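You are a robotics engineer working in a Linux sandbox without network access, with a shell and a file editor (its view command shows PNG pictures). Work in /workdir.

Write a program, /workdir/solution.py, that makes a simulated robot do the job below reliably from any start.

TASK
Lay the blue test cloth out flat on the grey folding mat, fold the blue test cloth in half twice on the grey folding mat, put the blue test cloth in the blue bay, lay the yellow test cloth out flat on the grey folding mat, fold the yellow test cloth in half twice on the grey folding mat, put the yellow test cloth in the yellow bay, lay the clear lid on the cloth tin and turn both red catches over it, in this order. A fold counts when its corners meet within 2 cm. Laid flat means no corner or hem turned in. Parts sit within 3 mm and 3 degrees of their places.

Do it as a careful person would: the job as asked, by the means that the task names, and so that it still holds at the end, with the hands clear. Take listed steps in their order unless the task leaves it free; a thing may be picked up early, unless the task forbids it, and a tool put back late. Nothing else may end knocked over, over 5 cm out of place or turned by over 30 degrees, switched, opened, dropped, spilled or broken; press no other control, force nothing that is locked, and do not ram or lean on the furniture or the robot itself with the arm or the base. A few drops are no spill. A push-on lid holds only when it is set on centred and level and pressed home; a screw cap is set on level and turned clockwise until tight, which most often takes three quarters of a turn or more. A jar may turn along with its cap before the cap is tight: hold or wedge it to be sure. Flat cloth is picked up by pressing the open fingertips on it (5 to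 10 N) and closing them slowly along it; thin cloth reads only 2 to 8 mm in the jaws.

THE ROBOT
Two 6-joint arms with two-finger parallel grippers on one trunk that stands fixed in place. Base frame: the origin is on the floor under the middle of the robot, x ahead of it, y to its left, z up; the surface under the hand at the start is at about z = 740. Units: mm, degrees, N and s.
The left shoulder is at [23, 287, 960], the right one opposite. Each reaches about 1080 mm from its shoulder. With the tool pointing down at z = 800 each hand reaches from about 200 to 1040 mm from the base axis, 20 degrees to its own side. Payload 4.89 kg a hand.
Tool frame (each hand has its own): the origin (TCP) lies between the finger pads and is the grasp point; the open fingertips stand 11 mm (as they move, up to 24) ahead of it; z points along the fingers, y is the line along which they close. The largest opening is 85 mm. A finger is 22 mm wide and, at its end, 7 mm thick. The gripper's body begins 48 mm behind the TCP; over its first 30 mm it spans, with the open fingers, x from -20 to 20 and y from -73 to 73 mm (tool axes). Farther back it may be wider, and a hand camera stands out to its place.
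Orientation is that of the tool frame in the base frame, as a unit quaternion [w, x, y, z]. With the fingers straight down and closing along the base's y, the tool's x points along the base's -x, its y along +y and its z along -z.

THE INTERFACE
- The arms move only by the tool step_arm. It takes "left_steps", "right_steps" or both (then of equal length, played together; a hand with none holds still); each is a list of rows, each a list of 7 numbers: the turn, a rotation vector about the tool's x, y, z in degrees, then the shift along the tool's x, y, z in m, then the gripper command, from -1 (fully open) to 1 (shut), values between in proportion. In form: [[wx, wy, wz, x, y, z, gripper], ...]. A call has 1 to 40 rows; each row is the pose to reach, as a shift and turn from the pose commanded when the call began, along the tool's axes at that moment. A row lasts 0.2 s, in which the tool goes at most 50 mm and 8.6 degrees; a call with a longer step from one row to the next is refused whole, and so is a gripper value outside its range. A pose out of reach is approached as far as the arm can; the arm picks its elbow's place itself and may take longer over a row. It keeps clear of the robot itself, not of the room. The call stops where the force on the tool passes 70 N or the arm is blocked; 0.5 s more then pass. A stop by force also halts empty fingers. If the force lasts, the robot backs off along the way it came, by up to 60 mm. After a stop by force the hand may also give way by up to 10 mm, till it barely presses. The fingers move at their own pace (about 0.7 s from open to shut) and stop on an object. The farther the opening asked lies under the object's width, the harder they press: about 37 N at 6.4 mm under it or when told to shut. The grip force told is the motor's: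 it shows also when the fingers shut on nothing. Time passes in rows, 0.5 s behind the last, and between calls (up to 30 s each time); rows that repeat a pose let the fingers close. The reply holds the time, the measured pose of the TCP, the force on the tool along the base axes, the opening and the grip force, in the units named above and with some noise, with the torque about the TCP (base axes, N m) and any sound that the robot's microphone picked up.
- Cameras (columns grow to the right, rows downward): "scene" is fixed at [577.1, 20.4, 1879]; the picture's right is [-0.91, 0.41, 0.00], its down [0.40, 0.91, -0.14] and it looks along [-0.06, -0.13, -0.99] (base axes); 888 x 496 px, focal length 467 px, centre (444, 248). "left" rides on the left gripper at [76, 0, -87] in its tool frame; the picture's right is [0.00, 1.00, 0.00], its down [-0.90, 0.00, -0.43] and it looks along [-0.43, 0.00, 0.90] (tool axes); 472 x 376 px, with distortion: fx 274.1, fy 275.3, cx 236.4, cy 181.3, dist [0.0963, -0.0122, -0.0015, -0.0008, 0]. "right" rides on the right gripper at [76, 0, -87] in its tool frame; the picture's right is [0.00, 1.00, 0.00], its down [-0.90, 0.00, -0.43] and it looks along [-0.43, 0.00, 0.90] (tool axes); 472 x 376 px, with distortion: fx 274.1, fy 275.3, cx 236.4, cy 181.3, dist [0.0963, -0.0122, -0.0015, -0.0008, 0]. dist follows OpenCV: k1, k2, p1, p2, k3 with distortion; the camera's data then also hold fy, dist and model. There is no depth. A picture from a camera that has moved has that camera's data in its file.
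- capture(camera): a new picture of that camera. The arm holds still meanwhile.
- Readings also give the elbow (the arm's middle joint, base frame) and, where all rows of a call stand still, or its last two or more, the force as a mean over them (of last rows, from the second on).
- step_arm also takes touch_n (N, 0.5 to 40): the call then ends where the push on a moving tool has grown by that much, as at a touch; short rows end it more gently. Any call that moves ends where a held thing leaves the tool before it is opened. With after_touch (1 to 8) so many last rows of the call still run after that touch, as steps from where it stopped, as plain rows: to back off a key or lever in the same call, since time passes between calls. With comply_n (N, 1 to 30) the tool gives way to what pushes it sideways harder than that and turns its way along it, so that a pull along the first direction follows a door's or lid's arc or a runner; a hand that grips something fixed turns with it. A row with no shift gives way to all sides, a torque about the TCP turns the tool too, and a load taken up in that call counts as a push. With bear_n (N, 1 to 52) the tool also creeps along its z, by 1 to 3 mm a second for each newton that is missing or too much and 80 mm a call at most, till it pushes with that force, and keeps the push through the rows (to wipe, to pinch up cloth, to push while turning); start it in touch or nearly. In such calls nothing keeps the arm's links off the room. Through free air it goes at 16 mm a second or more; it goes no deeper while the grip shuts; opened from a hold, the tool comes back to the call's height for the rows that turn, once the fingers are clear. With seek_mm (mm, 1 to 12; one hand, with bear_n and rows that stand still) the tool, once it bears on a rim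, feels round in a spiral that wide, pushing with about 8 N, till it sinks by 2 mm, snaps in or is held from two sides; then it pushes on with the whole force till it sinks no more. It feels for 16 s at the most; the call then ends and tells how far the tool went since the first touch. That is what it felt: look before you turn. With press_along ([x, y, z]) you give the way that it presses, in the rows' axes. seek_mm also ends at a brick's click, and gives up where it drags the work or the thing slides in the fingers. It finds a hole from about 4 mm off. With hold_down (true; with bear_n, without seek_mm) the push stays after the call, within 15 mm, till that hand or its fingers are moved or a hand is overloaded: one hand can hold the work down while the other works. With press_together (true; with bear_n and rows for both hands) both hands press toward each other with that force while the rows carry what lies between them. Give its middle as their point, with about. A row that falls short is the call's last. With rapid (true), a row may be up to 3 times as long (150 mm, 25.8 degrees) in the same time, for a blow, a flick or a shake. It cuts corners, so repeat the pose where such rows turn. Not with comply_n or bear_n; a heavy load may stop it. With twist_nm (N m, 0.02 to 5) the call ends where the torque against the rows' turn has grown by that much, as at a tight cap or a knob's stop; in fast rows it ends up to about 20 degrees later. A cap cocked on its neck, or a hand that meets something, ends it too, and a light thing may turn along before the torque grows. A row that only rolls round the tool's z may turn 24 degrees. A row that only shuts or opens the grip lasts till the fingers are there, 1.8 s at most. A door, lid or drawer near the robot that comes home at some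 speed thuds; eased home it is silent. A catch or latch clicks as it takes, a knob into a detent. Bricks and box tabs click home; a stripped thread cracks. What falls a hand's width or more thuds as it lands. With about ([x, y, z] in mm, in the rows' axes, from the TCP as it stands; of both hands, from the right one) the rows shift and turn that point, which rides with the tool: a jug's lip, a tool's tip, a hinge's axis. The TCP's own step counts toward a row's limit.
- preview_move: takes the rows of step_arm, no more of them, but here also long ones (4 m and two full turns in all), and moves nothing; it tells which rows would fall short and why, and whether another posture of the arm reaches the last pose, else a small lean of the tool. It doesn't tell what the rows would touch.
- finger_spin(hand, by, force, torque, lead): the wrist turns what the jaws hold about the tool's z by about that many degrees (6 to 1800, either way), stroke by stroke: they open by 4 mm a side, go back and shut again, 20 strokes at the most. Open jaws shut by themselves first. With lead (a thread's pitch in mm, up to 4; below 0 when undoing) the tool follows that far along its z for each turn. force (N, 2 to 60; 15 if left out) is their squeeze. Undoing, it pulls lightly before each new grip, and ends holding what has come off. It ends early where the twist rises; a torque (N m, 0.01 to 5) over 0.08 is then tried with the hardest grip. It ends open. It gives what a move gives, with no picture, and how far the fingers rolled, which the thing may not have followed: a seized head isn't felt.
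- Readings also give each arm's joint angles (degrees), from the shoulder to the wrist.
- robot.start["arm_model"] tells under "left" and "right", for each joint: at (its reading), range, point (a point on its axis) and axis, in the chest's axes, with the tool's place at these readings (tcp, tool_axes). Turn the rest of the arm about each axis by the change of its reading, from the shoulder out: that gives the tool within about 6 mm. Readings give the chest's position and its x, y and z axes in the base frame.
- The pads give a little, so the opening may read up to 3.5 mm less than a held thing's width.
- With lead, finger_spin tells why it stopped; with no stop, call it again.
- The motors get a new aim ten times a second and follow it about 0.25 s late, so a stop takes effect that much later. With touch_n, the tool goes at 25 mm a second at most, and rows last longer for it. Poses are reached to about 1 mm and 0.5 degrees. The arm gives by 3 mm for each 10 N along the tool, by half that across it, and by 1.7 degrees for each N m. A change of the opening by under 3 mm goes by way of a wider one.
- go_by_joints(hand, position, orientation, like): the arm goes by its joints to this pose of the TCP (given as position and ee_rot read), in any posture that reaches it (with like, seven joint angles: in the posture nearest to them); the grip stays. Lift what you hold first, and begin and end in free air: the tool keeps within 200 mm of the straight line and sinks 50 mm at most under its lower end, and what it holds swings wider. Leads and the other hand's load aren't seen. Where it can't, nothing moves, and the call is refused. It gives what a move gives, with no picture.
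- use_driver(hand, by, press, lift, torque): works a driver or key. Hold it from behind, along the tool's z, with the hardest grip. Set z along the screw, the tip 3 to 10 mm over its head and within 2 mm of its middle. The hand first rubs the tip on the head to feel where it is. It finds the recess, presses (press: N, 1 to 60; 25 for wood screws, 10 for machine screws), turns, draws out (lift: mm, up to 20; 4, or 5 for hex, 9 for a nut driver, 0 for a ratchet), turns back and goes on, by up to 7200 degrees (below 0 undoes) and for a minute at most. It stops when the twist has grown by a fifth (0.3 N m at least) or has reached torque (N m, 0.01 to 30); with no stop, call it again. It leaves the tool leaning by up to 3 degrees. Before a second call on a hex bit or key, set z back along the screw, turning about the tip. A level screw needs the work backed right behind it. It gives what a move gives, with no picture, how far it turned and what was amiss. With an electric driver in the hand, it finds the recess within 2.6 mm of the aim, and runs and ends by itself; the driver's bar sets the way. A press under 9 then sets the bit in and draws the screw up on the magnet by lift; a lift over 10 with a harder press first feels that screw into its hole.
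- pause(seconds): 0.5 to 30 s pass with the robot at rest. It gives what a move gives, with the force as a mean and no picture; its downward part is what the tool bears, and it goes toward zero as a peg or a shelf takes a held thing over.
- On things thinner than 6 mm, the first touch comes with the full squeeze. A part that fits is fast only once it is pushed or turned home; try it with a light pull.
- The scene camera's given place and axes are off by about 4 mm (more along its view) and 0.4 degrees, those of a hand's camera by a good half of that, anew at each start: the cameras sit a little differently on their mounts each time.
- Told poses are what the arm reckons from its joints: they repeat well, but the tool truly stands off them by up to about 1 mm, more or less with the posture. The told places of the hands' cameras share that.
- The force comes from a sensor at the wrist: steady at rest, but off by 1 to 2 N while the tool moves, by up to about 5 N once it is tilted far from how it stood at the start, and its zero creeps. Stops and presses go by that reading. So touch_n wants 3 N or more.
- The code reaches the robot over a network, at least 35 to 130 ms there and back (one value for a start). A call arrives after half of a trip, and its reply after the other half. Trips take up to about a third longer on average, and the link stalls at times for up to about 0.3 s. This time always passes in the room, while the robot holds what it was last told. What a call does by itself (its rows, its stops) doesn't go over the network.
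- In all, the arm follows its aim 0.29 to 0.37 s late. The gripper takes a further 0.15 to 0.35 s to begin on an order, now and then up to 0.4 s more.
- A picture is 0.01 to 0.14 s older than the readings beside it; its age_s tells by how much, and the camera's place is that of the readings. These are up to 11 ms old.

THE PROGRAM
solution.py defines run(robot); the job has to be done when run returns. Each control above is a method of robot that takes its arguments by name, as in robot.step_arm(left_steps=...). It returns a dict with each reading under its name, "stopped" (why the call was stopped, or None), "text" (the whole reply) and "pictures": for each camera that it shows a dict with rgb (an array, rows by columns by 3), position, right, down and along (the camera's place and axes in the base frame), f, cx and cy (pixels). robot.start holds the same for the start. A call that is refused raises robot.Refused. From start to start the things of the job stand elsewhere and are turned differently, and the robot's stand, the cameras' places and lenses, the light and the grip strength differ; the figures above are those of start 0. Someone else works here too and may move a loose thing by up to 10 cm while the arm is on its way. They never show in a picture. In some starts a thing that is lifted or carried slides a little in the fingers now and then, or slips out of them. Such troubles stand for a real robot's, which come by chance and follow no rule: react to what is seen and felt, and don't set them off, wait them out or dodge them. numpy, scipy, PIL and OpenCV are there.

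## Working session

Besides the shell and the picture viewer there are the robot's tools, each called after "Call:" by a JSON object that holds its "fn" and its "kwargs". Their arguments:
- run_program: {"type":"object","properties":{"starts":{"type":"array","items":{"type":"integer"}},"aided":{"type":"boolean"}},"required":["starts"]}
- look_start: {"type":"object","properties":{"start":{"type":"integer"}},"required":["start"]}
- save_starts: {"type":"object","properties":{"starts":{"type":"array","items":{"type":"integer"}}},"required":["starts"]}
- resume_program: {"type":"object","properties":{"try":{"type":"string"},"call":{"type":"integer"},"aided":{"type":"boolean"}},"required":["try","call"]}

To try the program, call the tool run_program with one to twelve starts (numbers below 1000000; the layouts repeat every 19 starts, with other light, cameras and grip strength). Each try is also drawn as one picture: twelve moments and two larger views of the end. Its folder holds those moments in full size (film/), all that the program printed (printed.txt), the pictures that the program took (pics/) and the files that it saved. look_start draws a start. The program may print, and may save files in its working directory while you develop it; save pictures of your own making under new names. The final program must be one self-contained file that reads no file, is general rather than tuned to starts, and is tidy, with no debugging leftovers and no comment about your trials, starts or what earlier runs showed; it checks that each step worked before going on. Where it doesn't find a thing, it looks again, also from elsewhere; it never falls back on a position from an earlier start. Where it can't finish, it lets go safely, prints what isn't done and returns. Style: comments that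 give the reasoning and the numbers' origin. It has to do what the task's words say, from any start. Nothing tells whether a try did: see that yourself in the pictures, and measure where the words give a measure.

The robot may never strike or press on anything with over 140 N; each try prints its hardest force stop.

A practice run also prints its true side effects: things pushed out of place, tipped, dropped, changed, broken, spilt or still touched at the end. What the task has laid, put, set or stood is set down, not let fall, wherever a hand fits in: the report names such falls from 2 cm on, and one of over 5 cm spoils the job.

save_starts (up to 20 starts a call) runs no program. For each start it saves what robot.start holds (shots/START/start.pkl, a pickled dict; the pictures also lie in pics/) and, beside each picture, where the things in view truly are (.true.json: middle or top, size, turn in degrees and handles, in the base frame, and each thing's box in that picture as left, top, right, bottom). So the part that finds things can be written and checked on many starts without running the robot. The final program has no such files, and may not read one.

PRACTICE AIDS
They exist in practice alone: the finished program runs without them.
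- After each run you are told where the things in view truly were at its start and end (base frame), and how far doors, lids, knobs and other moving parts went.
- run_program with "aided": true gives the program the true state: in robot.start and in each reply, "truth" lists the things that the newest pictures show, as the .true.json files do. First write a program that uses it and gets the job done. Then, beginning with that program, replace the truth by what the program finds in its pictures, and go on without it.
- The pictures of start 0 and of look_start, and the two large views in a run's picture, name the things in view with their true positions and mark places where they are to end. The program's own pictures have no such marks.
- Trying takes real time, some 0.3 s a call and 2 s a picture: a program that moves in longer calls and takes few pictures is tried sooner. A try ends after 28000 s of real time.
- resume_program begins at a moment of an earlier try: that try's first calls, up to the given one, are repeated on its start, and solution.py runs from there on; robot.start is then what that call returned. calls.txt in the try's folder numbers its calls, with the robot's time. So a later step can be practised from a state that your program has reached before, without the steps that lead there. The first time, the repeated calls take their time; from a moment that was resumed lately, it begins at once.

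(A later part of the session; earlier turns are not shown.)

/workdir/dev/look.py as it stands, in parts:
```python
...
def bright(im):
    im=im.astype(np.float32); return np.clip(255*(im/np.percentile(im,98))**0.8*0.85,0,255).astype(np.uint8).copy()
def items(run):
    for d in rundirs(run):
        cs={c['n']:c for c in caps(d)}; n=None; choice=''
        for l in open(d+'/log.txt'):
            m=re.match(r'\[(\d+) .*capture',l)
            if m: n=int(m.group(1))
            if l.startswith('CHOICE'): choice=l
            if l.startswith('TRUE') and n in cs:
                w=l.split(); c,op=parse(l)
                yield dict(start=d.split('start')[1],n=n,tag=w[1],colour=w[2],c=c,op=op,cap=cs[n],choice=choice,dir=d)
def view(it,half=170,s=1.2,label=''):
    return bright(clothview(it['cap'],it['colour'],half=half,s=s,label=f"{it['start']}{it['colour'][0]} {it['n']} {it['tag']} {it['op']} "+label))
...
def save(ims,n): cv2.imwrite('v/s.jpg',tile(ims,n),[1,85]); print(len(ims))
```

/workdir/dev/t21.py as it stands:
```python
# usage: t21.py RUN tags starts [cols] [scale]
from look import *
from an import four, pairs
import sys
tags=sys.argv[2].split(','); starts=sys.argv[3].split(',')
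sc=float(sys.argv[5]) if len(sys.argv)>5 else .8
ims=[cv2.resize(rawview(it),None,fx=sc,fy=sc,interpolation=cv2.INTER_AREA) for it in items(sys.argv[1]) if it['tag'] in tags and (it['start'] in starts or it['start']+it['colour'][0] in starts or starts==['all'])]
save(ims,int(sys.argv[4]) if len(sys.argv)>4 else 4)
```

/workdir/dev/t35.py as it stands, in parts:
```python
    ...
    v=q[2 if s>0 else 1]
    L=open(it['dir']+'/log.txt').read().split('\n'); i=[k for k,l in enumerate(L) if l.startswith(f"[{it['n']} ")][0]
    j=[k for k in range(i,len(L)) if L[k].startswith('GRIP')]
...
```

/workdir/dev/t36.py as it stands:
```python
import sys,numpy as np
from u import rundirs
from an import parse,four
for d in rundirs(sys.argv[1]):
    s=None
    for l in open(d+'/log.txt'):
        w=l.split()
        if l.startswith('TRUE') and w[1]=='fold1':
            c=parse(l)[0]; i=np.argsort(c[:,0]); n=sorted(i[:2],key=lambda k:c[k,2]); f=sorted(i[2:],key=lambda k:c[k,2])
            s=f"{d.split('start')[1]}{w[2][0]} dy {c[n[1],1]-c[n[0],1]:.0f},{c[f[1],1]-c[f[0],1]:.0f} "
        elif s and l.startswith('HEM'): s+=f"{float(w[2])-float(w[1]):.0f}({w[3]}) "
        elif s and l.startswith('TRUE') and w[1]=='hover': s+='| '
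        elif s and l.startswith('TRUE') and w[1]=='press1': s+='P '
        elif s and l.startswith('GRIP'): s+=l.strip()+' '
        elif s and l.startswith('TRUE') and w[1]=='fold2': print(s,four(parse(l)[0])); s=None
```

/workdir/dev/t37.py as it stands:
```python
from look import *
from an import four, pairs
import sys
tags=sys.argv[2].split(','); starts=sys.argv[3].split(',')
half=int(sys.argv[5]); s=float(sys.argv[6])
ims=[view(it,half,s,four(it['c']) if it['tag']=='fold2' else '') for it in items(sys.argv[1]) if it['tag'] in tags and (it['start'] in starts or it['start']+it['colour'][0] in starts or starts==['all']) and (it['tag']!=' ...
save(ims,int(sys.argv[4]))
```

View /workdir/dev/v/s.jpg

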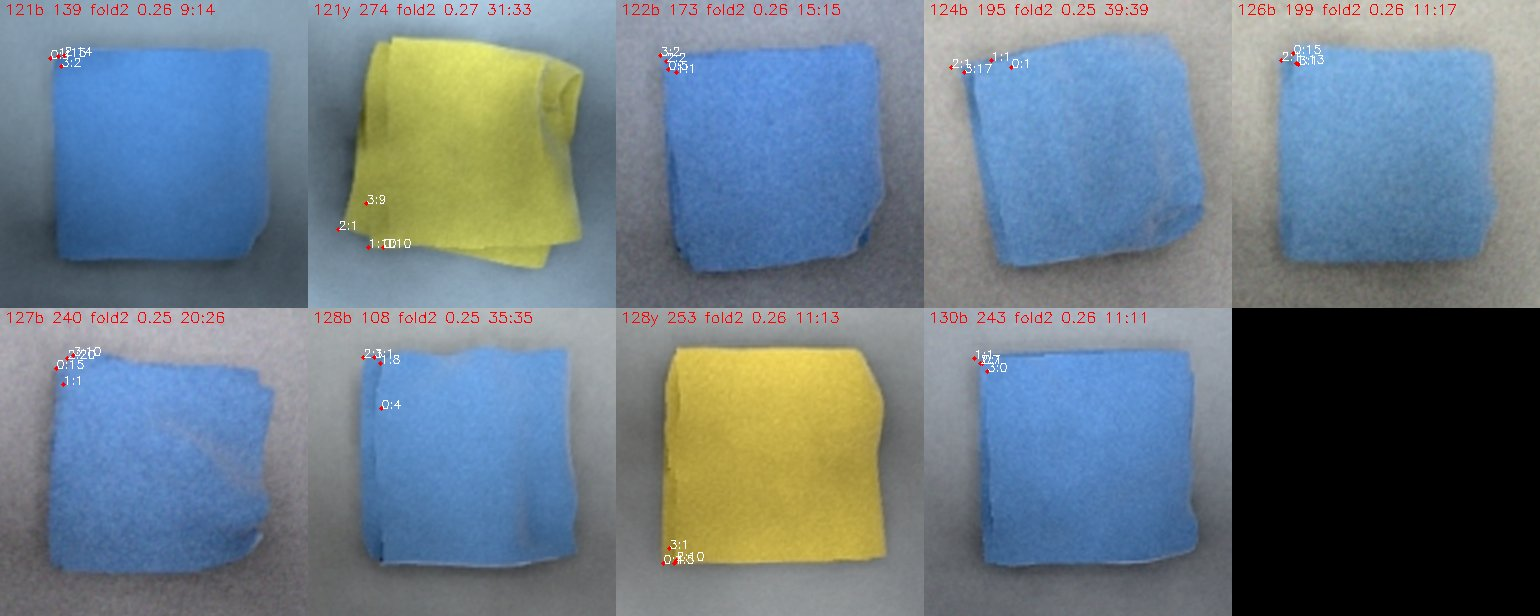

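```bash
cd /workdir/dev; cat > t38.py <<'EOF'
from look import *
import sys
tags=sys.argv[2].split(',')
ims=[]
for it in items(sys.argv[1]):
    if it['tag'] in tags:
        im=bright(it['cap']['pic']['rgb'][:,:,::-1])[150:310,106:366].copy()
        im=cv2.resize(im,None,fx=1.2,fy=1.2,interpolation=cv2.INTER_CUBIC)
        nxt=[l for l in open(it['dir']+'/log.txt').read().split(f"[{it['n']} ")[1].split('\n') if l.startswith('GRIP')][0]
        cv2.putText(im,f"{it['start']}{it['colour'][0]} {it['n']} {nxt[5:]}",(4,14),0,.5,(0,0,255),1); ims.append(im)
save(ims,5)
EOF
python3 t38.py 063 rock
```

```text
21
```

View /workdir/dev/v/s.jpg

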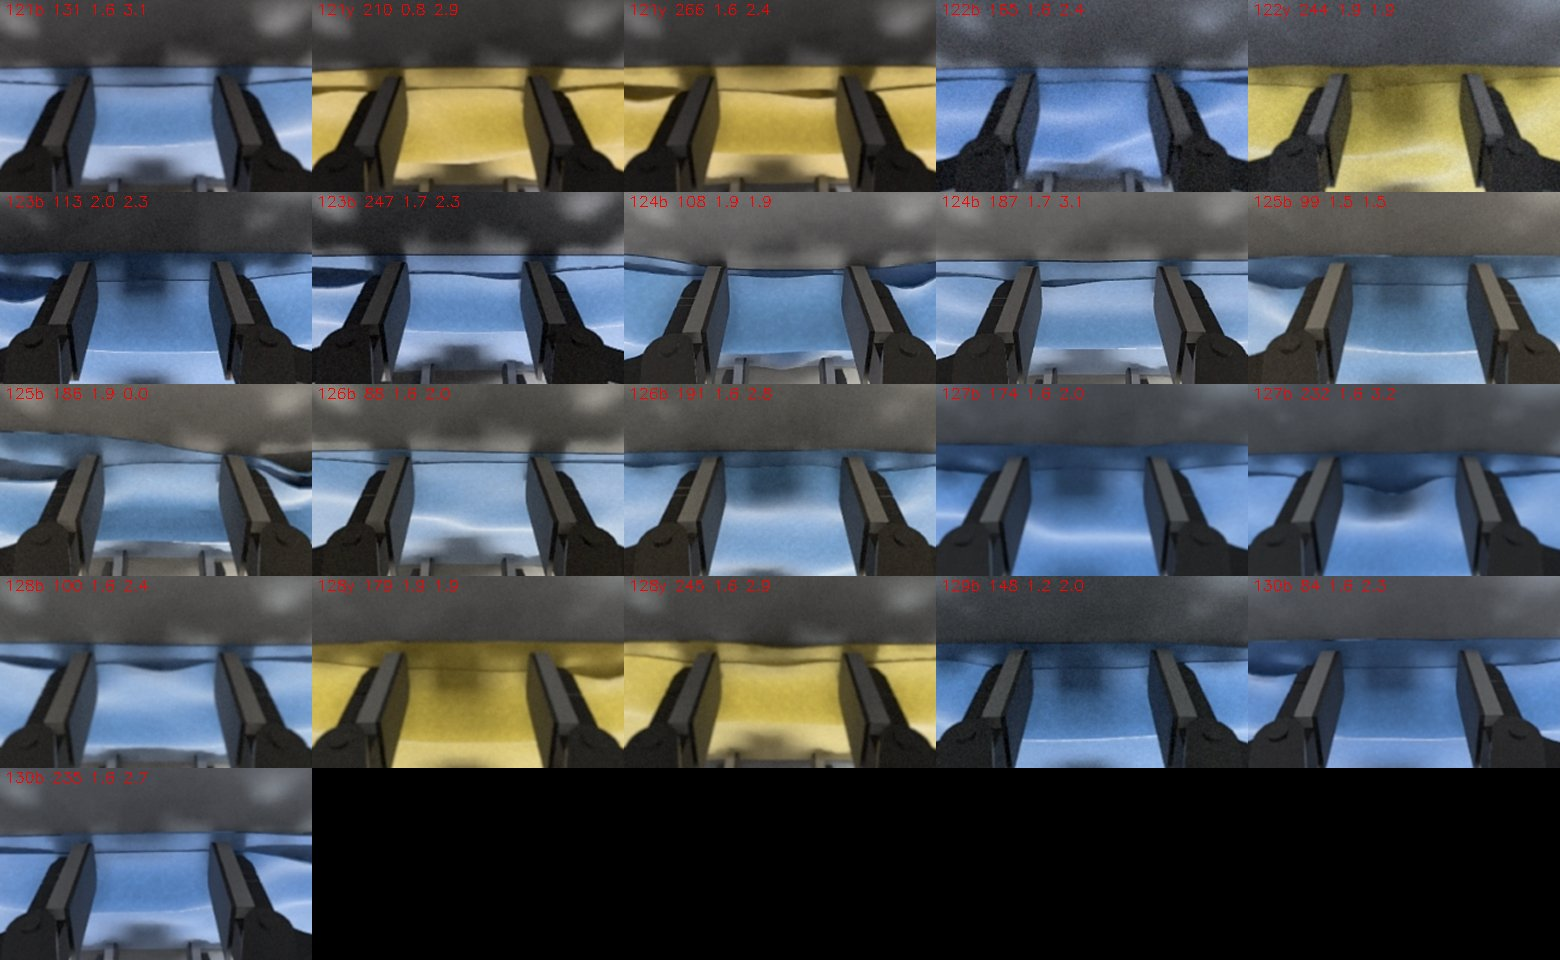

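```bash
cd /workdir/dev; for r in 054 055; do echo $r; python3 t36.py $r | awk '{s=""; for(i=1;i<=NF;i++) if($i=="GRIP") s=$(i+1)" "$(i+2); printf "%s %s -> %s | ", $1, s, $NF}'; echo; done; sed -n '/def fold_again/,/def bay/p' p4_055.py | head -30;  sed -n '/def fold_again/,/def bay/p' p4_053.py | head -30; python3 an.py 053 | grep -o "F2 [0-9:]*" | tr '\n' ' '
```

```text
054
95b 8.8 1.6 -> 110:110 | 95b 1.6 0.0 -> 261:261 | 95b  -> 274:274 | 96b  -> 275:275 | 96y  -> 277:277 | 97b 1.7 1.7 -> 21:22 | 97b 2.0 2.4 -> 25:36 | 98b  -> 276:276 | 98y  -> 270:270 | 99b  -> 269:269 | 99b 0.9 2.5 -> 232:232 | 99b 1.9 2.5 -> 25:30 | 99b 8.4 2.5 -> 43:44 | 100b 1.9 2.4 -> 23:25 | 100y  -> 274:274 | 100y  -> 272:272 | 101b 1.6 2.8 -> 14:24 | 101y 1.6 2.4 -> 16:16 | 101y 2.4 2.4 -> 26:26 | 102b 1.5 2.2 -> 20:20 | 102y 1.9 2.2 -> 18:19 | 103b  -> 272:272 | 104b  -> 271:271 | 104b 2.0 2.8 -> 33:33 | 105b 2.0 2.3 -> 12:13 | 105y  -> 269:269 | 106b  -> 274:274 | 106b  -> 268:268 | 
055
108b 1.7 2.0 -> 149:151 | 108y 1.7 2.0 -> 120:120 | 108y 1.7 2.8 -> 18:18 | 109b  -> 265:265 | 109b 1.5 0.0 -> 261:261 | 110b  -> 273:273 | 110b 1.6 2.8 -> 15:15 | 112b  -> 275:275 | 112y 1.5 1.5 -> 146:146 | 113b 1.4 1.4 -> 137:139 | 113b 2.2 0.0 -> 250:250 | 114b 2.1 0.0 -> 267:267 | 114b 2.1 0.0 -> 268:268 | 114b 2.1 0.0 -> 262:262 | 115b  -> 269:269 | 115y 1.9 2.9 -> 14:14 | 116b 1.4 2.5 -> 12:14 | 116y  -> 268:268 | 117b 1.6 1.2 -> 39:47 | 117y  -> 271:271 | 118b 1.5 3.2 -> 12:14 | 118y 1.5 2.5 -> 22:22 | 119b 1.5 0.0 -> 265:265 | 119b  -> 265:265 | 
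    def fold_again(self, strip):
        """Lift the strip by its middle line, and lay it down the way that it will be drawn into its bay."""
        arms = self.arms
        quad = strip.quad()
        vertex, rim = quad[1:3].mean(0), (quad[0] + quad[3]) / 2
        inward = left_of(unit(quad[0] - quad[3]))
        # At the crease both layers are one.
        grips = {"right": pinch(vertex - 13 * inward, inward).facing(90).leaning(-5 * inward)}
        arms.move({"right": [(at(vertex + 60 * inward, 900), grips["right"].axes(), 45)], "left": [tips(at(rim, 850), down(-90), 45)]})
        grips["left"] = self.bare_hem(rim, inward)
        if grips["left"]:
            grips["left"].press = 0.0
        if not (grips["left"] and self.bear(grips, OPT['force2'], 30) and self.shut(grips, 2) and max(map(arms.gap, HANDS)) < 5.5):
            self.release(HANDS)
            return False
        middle, half = (grips["left"].end + grips["right"].end) / 2, norm(grips["left"].end - grips["right"].end) / 2 + OPT['taut']
        onward = vec(self.sense, 0)
        goal = vec(self.mat.centre[0] + 65 * self.sense, max(self.mat.centre[1] - 120, -250))

        def pose(hand, place, z, yaw=90, tilt=0, step=None):
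            lean = -way(yaw) * (grips[hand].lean @ inward) - onward * tilt
            return tips(at(place + SIDE[hand] * half * way(yaw), MAT_Z + z), down(-SIDE[hand] * 90 + yaw - 90, lean), 0, step)

        yaw, start = heading(-inward), goal - 235 * onward
        arms.move({h: [pose(h, middle, 70, yaw, 0, 20), pose(h, middle, 148, yaw, 0, 20), pose(h, start, 148, 90, 0, 30),
                       (), ()] for h in HANDS})
        good = self.hangs_together(start + vec(0, half)) and self.holds(HANDS)
        tell(self.colour, 'hang')
        arms.move({h: [pose(h, goal - 165 * onward, 120, 90, 4, 20), pose(h, goal - 110 * onward, 84, 90, 12, 25), pose(h, goal - 38 * onward, 32, 90, 22, 25),
                       pose(h, goal, 15, 90, 25, 18)] for h in HANDS})
    def fold_again(self, strip):
        arms = self.arms
        quad = strip.quad()
        vertex, rim = quad[1:3].mean(0), (quad[0] + quad[3]) / 2
        inward = left_of(unit(quad[0] - quad[3]))
        lower, upper = pinch(rim, inward).facing(-90), pinch(vertex - 13 * inward, inward).facing(90)
        lower.lean, upper.lean = -OPT['back2'] * inward, -5 * inward
        grips = {"left": lower, "right": upper}
        arms.move({"right": [(at(vertex + 60 * inward, 900), upper.axes(), 45)], "left": [lower.pose(45, 100), lower.pose(45, 25), (), ()]})
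        rim = rim + self.hem_offsets(rim, inward).mean() * inward
        tell(self.colour, 'hover')
        margin = OPT['margin']
        land = 0.4 * margin

        def shifted(edge, lean):
            lower.start = lower.end = rim + (edge + 11 * np.cos(np.radians(lean))) * inward
            lower.lean = lean * inward
            return lower.pose(lower.wide, -lower.press, 4)

        edge = land - margin
        lower.press = 0.0
        shifted(edge, -OPT['back2'])
        self.bear({"left": lower}, OPT['light'], 25)
        goal = land
        for _ in range(4):
            arms.move({"left": [shifted(edge, -OPT['back2']), shifted(goal, -OPT['back2']), (), ()]}, pressed=True)
            edge, goal = goal, self.hem_offsets(rim, inward).max() + land
            tell(self.colour, 'drag')
            if goal < edge + 1.2:
                break
F2 11:12 F2 76:76 F2 87:87 F2 79:79 F2 18:23 F2 13:13 F2 21:21 F2 22:22 F2 17:19 F2 20:20 
```

```bash
cd /workdir/dev; sed -n '/def stow/,/def deal_with/p' p4_old.py | head -40;  sed -n '/def stow/,/def deal_with/p' p4_050.py | head -40; for r in 039 040 041 050 052 053 054 055; do echo -n "$r: "; python3 an.py $r 2>/dev/null | grep -oE "F2 [0-9:]*[^R]*bay [0-9:]*|F2 [0-9:]*" | tr '\n' ','; echo; done
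```

```text
    def stow(self, packet, bay):
        """Take all four layers by the middle of their open side and draw them in over the tin's near wall."""
        arms = self.arms
        quad = packet.quad()
        quad = np.roll(quad, -OPT['side4'], 0)
        rim, inward = quad[:2].mean(0), left_of(unit(quad[1] - quad[0]))
        size = norm(quad[2:].mean(0) - rim)
        grip = plough(rim, inward, OPT['step4'], OPT['bite4']).facing(90 * OPT['side4'] - 90)
        out = way(bay.yaw - 90)

        def pose(place, z, yaw, lean=0, step=None, gap=0):
            return tips(at(place, z), down(yaw, out * lean), gap, step)

        held = self.take({"right": grip}, OPT['force4'])
        if not held:
            arms.move({"right": [pose(grip.end, MAT_Z + 16, grip.yaw, 0, 15)]})
            self.release(["right"], -inward)
            return False
        hang = size - OPT['bite4']
        end = bay.centre + out * (size / 2 - OPT['bite4'] + 4)
        lean = OPT['lean4']
        arms.move({"right": [pose(grip.end + 50 * inward, 765 + hang, grip.yaw, 0, 25), pose(bay.centre - 125 * out, 768 + hang, bay.yaw, 0, 30), (),
                             pose(bay.centre - 20 * out, 812, bay.yaw, 0.7 * lean, 20), pose(end - 12 * out, 785, bay.yaw, lean, 15),
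                             pose(end, 764, bay.yaw, lean, 12)]})
        place = arms.pos("right")
        arms.move({"right": [(None, None, 26), (), (place + 30 * UP, None, None, 12), (place + at(-50 * out, 130),)]})
        return True
    def stow(self, packet, bay):
        arms = self.arms
        onward = vec(self.sense, 0)
        spot = self.held[0] + vec(0, -OPT['out4'])
        grip = Grip(spot + 12 * onward, spot, 50, 90).facing(90)
        grip.lean = -onward * OPT['tilt4']
        arms.move({"right": [grip.pose(50, 80), grip.pose(50, 20), grip.pose(50, 2, 9), ()]})
        arms.look("right"); tell(self.colour, 'open4')
        shares = [*np.linspace(1, 0, 6), 0, 0]
        arms.play({"right": [grip.pose(50 * now, 2 + 2 * (1 - now))[:2] + (50 * then,) for now, then in zip(shares, shares[1:])]})
        dbg('GRIP', arms.gap("right")); arms.look("right"); tell(self.colour, 'shut4')
        diagonal = turn(UP, bay.yaw)[:2, :2] @ vec(self.sense, -1)

        def pose(place, z, lean, step=25, gap=0):
            return tips(at(place, z), down(90 + bay.yaw, vec(0, -lean)), gap, step)

        entry, end = bay.centre - 92 * diagonal, bay.centre + diagonal * vec(62, 52)
        high = OPT['high4']
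        arms.move({"right": [pose(spot + 0.15 * (entry - spot), MAT_Z + 0.6 * high, 10), pose(entry, MAT_Z + high, 20), ()]})
        arms.look("right"); tell(self.colour, 'entry')
        arms.move({"right": [pose(bay.centre - 10 * diagonal, MAT_Z + 0.5 * high + 30, 20), pose(end - 15 * diagonal, 778, 22, 18), pose(end, 760, 22, 12), ()]})
        place = arms.pos("right")
        arms.move({"right": [(None, None, 22), (), (place + 30 * UP, None, None, 12), (place + vec(0, 50, 130),)]})
        return True
039: 
040: F2 261:261 bay 228:229,F2 159:159 bay 229:230,F2 22:22 bay 124:132,F2 187:187 bay 246:246,F2 215:215 (slip)bay 216:216,F2 296:296 F2 110:112 bay 126:126,F2 216:216 bay 206:206,F2 17:21 bay 123:124,F2 75:76 bay 110:110,F2 152:153 bay 169:170,F2 109:112 bay 119:119,F2 56:56 #bay 68:68,F2 253:253 bay 252:252,F2 201:201 bay 223:223,F2 162:162 bay 188:189,F2 19:19 bay 151:153,F2 49:53 #bay 200:200,F2 208:208 bay 234:234,F2 51:52 bay 136:147,F2 159:159 bay 247:247,F2 265:265 F2 254:254 F2 246:246 !bay 207:208,F2 228:228 F2 59:59 bay 333:333,F2 204:204 bay 264:264,F2 307:307 F2 272:272 bay 184:185,
041: F2 128:128 bay 177:177,F2 269:269 F2 23:34 bay 40:43,F2 273:273 F2 35:36 bay 201:203,F2 275:275 F2 272:272 F2 33:34 bay 39:39,F2 21:34 bay 121:124,F2 282:282 F2 274:274 F2 265:265 bay 304:304,F2 13:13 bay 39:39,F2 47:48 bay 41:41,F2 53:53 bay 51:51,F2 269:269 F2 26:31 bay 150:151,F2 274:274 F2 131:132 bay 112:119,F2 274:274 F2 278:278 F2 34:34 bay 207:207,F2 135:135 bay 161:161,F2 20:27 bay 33:34,F2 24:28 bay 42:42,F2 25:27 bay 26:26,F2 263:263 F2 41:43 bay 127:127,F2 271:271 F2 260:260 #F2 261:261 bay 239:239,F2 22:23 bay 163:163,F2 130:130 bay 137:138,F2 280:280 F2 147:148 bay 147:147,F2 118:119 bay 216:216,F2 273:275 F2 280:281 #F2 286:286 #bay 224:224,F2 257:257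 F2 38:41 bay 37:39,
050: F2 8:12 #bay 27:29,F2 15:16 bay 28:28,F2 29:29 !bay 23:23,F2 215:215 bay 227:227,F2 21:22 bay 12:12,F2 75:76 bay 70:76,F2 13:13 bay 8:8,F2 17:18 bay 19:21,F2 31:31 bay 16:19,F2 67:68 bay 63:63,F2 20:23 bay 26:30,F2 30:30 bay 38:40,
052: 
053: F2 11:12 bay 12:13,F2 76:76 press2 73:73 bay 87:87,F2 87:87 press2 89:92 bay 108:108,F2 79:79 press2 78:78 (slip)bay 87:87,F2 18:23 press2 17:22 bay 22:22,F2 13:13 bay 22:23,F2 21:21 bay 38:39,F2 22:22 bay 50:50,F2 17:19 press2 16:18 bay 10:15,F2 20:20 bay 21:21,
054: F2 110:110,F2 261:261,F2 274:274,F2 274:274,F2 27:27,F2 275:275 b8 w45 F2 21:24 #bay 35:36,F2 277:277 b6 w38 F2 17:17 bay 16:16,F2 21:22,F2 25:36 bay 106:107,F2 276:276 P F2 276:276 P b12 w52 F2 46:46 bay 134:141,F2 270:270,F2 270:270,F2 270:270,F2 269:269,F2 13:16,F2 232:232,F2 25:30,F2 43:44,F2 23:25 bay 155:155,F2 274:274,F2 274:274,F2 274:274,F2 272:272,F2 272:272,F2 37:37,F2 14:24 bay 18:24,F2 16:16,F2 26:26 bay 39:39,F2 20:20 bay 11:16,F2 18:19 bay 5:9,F2 272:272,F2 272:272,F2 272:272,F2 271:271,F2 272:272,F2 271:271,F2 33:33 (reach)bay 31:31,F2 12:13 bay 92:93,F2 269:269,F2 269:269,F2 269:269,F2 274:274,F2 274:274,F2 274:274,F2 268:268 P b10 w17 F2 17:17 bay 28:28,
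055: F2 149:151 bay 250:251,F2 120:120,F2 18:18 bay 130:130,F2 265:265,F2 261:261,F2 273:273,F2 273:273,F2 273:273,F2 15:15 bay 216:217,F2 275:275 P b12 w40 F2 13:13 bay 142:143,F2 146:146,F2 137:139,F2 250:250,F2 267:267,F2 268:268,F2 262:262,F2 269:269 F2 269:269 b6 w25 F2 25:26 bay 22:27,F2 14:14 bay 129:129,F2 12:14 bay 146:147,F2 268:268,F2 268:268,F2 268:268,F2 39:47 bay 41:52,F2 271:271,F2 256:256,F2 12:14 bay 108:113,F2 22:22 bay 130:131,F2 265:265,F2 265:265 P b6 w79 F2 21:21 bay 126:129,
```

```bash
cd /workdir/dev; python3 t37.py 063 bay all 5 110 0.72
```

```text
9
```

View /workdir/dev/v/s.jpg

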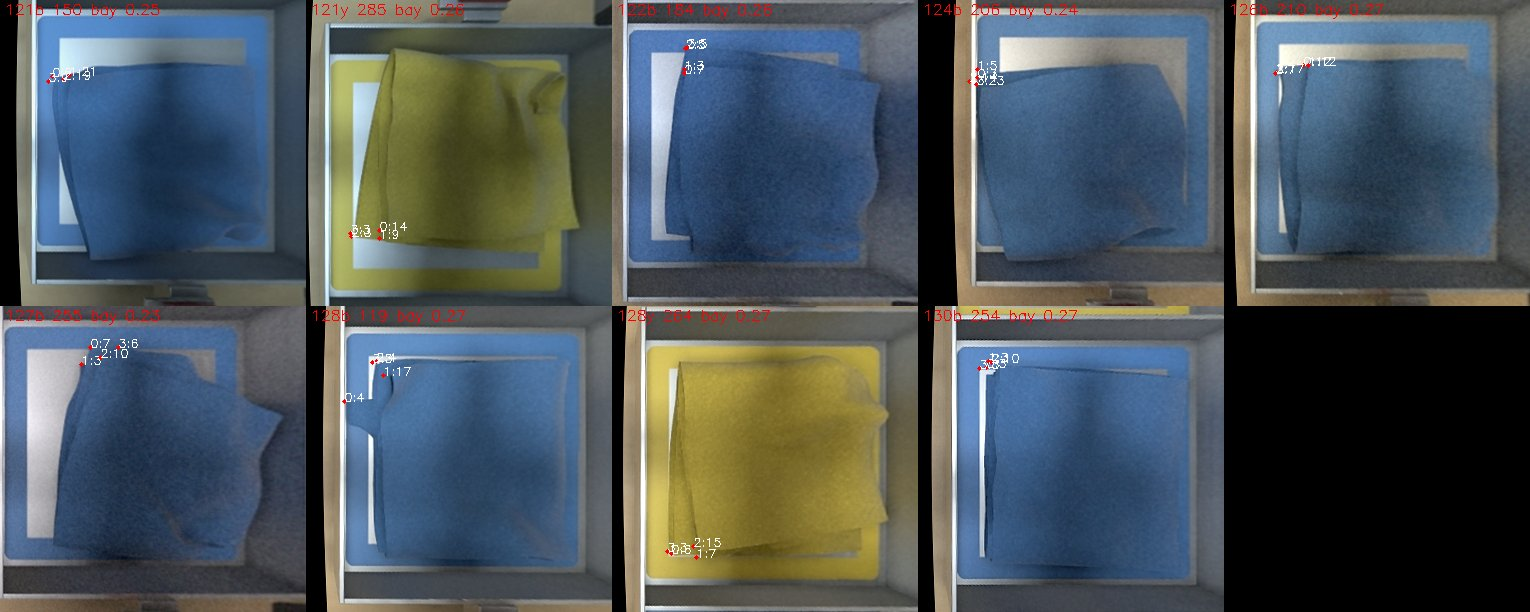

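```bash
cd /workdir/dev; cat > t39.py <<'EOF'
from look import *
import sys
tags=sys.argv[2].split(','); starts=sys.argv[3].split(',')
ims=[view(it,175,1.6) for it in items(sys.argv[1]) if (it['tag'] in tags or it['tag'][:2]=='it' and 'it' in tags) and it['start']+it['colour'][0] in starts and it['op']>0.85]
save(ims[:42],7)
EOF
python3 t39.py 063 smooth,iron 120b,127b,129b; grep -E "^(TRUE iron|FLAWS)" ../runs/063_start120/log.txt | grep -A1 "TRUE iron" | cut -c1-170 | grep -v '^--'
```

```text
42
TRUE iron blue [[475.0, 106.0, 743.0], [461.0, -168.0, 743.0], [731.0, -183.0, 743.0], [735.0, 76.0, 748.0]] 0.99 754.0
FLAWS 99.5 [272.8, 276.2, 273.0, 271.1] [0.9, 1.5, 9.2, 8.7] [2.4, 5.0, 5.9, 16.6]
TRUE iron blue [[503.0, 84.0, 743.0], [502.0, -184.0, 743.0], [774.0, -188.0, 743.0], [765.0, 71.0, 748.0]] 0.98 753.0
FLAWS 98.4 [272.4, 271.1, 273.0, 269.9] [1.1, 1.0, 9.1, 8.5] [3.8, 4.1, 3.9, 16.5]
TRUE iron blue [[722.0, -258.0, 743.0], [735.0, 14.0, 743.0], [462.0, 31.0, 744.0], [469.0, -222.0, 754.0]] 1.0 754.0
FLAWS 99.4 [273.1, 268.3, 275.1, 276.7] [7.7, 6.5, 1.5, 0.9] [5.0, 20.5, 2.8, 6.2]
TRUE iron blue [[695.0, -234.0, 743.0], [688.0, 38.0, 743.0], [412.0, 32.0, 746.0], [434.0, -228.0, 751.0]] 1.0 754.0
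FLAWS 99.5 [270.9, 269.1, 276.1, 276.6] [8.5, 5.6, 1.0, 0.8] [4.3, 13.4, 4.1, 4.8]
TRUE iron blue [[406.0, -193.0, 743.0], [680.0, -195.0, 743.0], [680.0, 76.0, 743.0], [428.0, 64.0, 752.0]] 1.0 753.0
FLAWS 98.6 [271.0, 273.0, 275.6, 268.6] [7.8, 1.5, 2.4, 10.0] [20.1, 2.0, 4.2, 7.4]
TRUE iron blue [[490.0, 104.0, 743.0], [451.0, -165.0, 743.0], [721.0, -196.0, 745.0], [742.0, 56.0, 750.0]] 0.99 754.0
FLAWS 99.1 [275.8, 273.2, 272.7, 269.8] [0.9, 0.8, 10.6, 9.3] [7.2, 1.7, 6.5, 19.1]
TRUE iron blue [[507.0, 77.0, 743.0], [499.0, -194.0, 743.0], [772.0, -198.0, 743.0], [759.0, 54.0, 753.0]] 0.99 754.0
FLAWS 99.4 [274.6, 273.4, 273.4, 271.4] [0.8, 0.7, 7.6, 7.4] [6.7, 2.6, 5.2, 21.3]
TRUE iron blue [[778.0, 29.0, 743.0], [503.0, 35.0, 743.0], [504.0, -240.0, 743.0], [764.0, -227.0, 752.0]] 1.0 755.0
FLAWS 98.5 [277.0, 266.9, 270.0, 273.1] [0.7, 11.2, 5.7, 0.9] [1.0, 5.3, 14.6, 6.2]
```

View /workdir/dev/v/s.jpg

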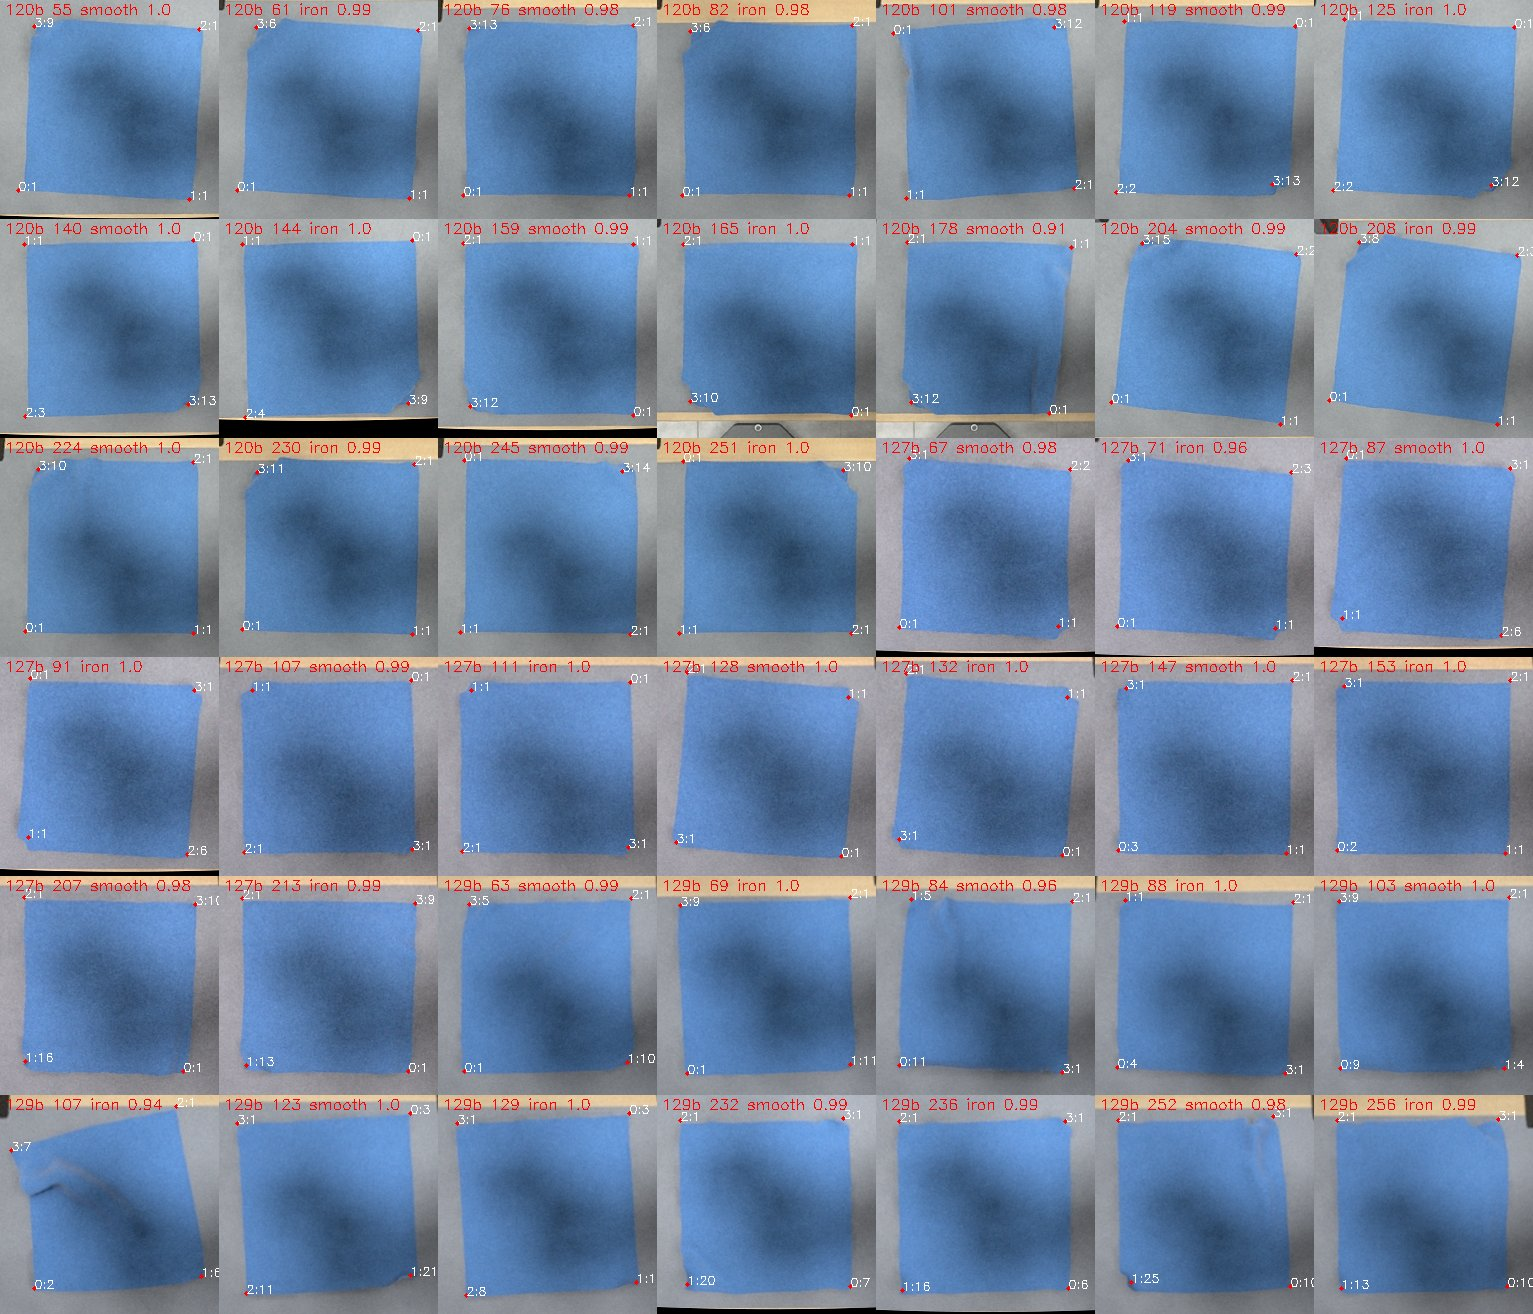

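```bash
cd /workdir/dev; for s in 121 122 124 126 127 128 130; do grep -E "^(GRIP [0-9.]+$|GAP|QUAD 2)" ../runs/063_start$s/log.txt | tr '\n' ' '; echo; done; python3 t21.py 063 packet all 5 0.65
```

```text
GRIP 1.6 QUAD 25.7 [134.4, 137.0, 142.6, 140.3] [1.2, 3.7, 0.8, 1.0] [4.4, 9.9, 3.8, 7.9] GRIP 1.9 GAP 1.9 GRIP 1.9 GRIP 2.4 QUAD 25.7 [148.4, 132.8, 136.2, 139.2] [3.9, 5.7, 3.9, 2.2] [9.0, 14.6, 5.0, 10.8] GRIP 1.6 GAP 1.6 
GRIP 1.9 GRIP 1.1 GRIP 2.4 GRIP 1.9 QUAD 25.7 [130.4, 134.6, 144.7, 147.3] [4.2, 3.5, 0.9, 4.6] [13.1, 6.4, 7.4, 3.6] GRIP 1.9 GAP 1.9 GRIP 2.4 
GRIP 1.9 GRIP 1.9 QUAD 26.2 [140.8, 136.4, 142.8, 141.3] [3.7, 3.4, 3.6, 1.2] [6.9, 11.2, 10.5, 4.7] GRIP 2.4 GAP 2.4 GRIP 1.9 
GRIP 2.0 GRIP 2.0 QUAD 25.4 [137.3, 134.9, 138.7, 141.7] [1.5, 3.3, 1.4, 1.3] [7.1, 8.8, 4.8, 8.7] GRIP 2.4 GAP 2.4 GRIP 2.8 
GRIP 2.0 GRIP 2.0 QUAD 24.9 [136.4, 125.6, 139.7, 145.8] [3.5, 5.1, 2.2, 2.3] [9.6, 8.9, 9.2, 9.2] GRIP 0.4 GRIP 2.4 GAP 2.4 
GRIP 1.9 QUAD 25.3 [140.1, 139.2, 133.0, 138.2] [2.9, 1.9, 2.5, 1.9] [8.7, 6.7, 1.1, 5.5] GRIP 1.9 GAP 1.9 GRIP 2.4 GRIP 1.9 QUAD 26.1 [144.2, 137.8, 135.6, 141.2] [0.7, 4.4, 0.9, 1.8] [3.7, 4.2, 10.2, 6.9] GRIP 11.2 GAP 2.4 
GRIP 2.0 GRIP 2.0 GRIP 2.0 QUAD 25.8 [138.6, 137.0, 138.9, 140.4] [2.3, 3.2, 1.6, 0.7] [5.9, 5.8, 5.2, 3.4] GRIP 2.3 GAP 2.3 
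9
```

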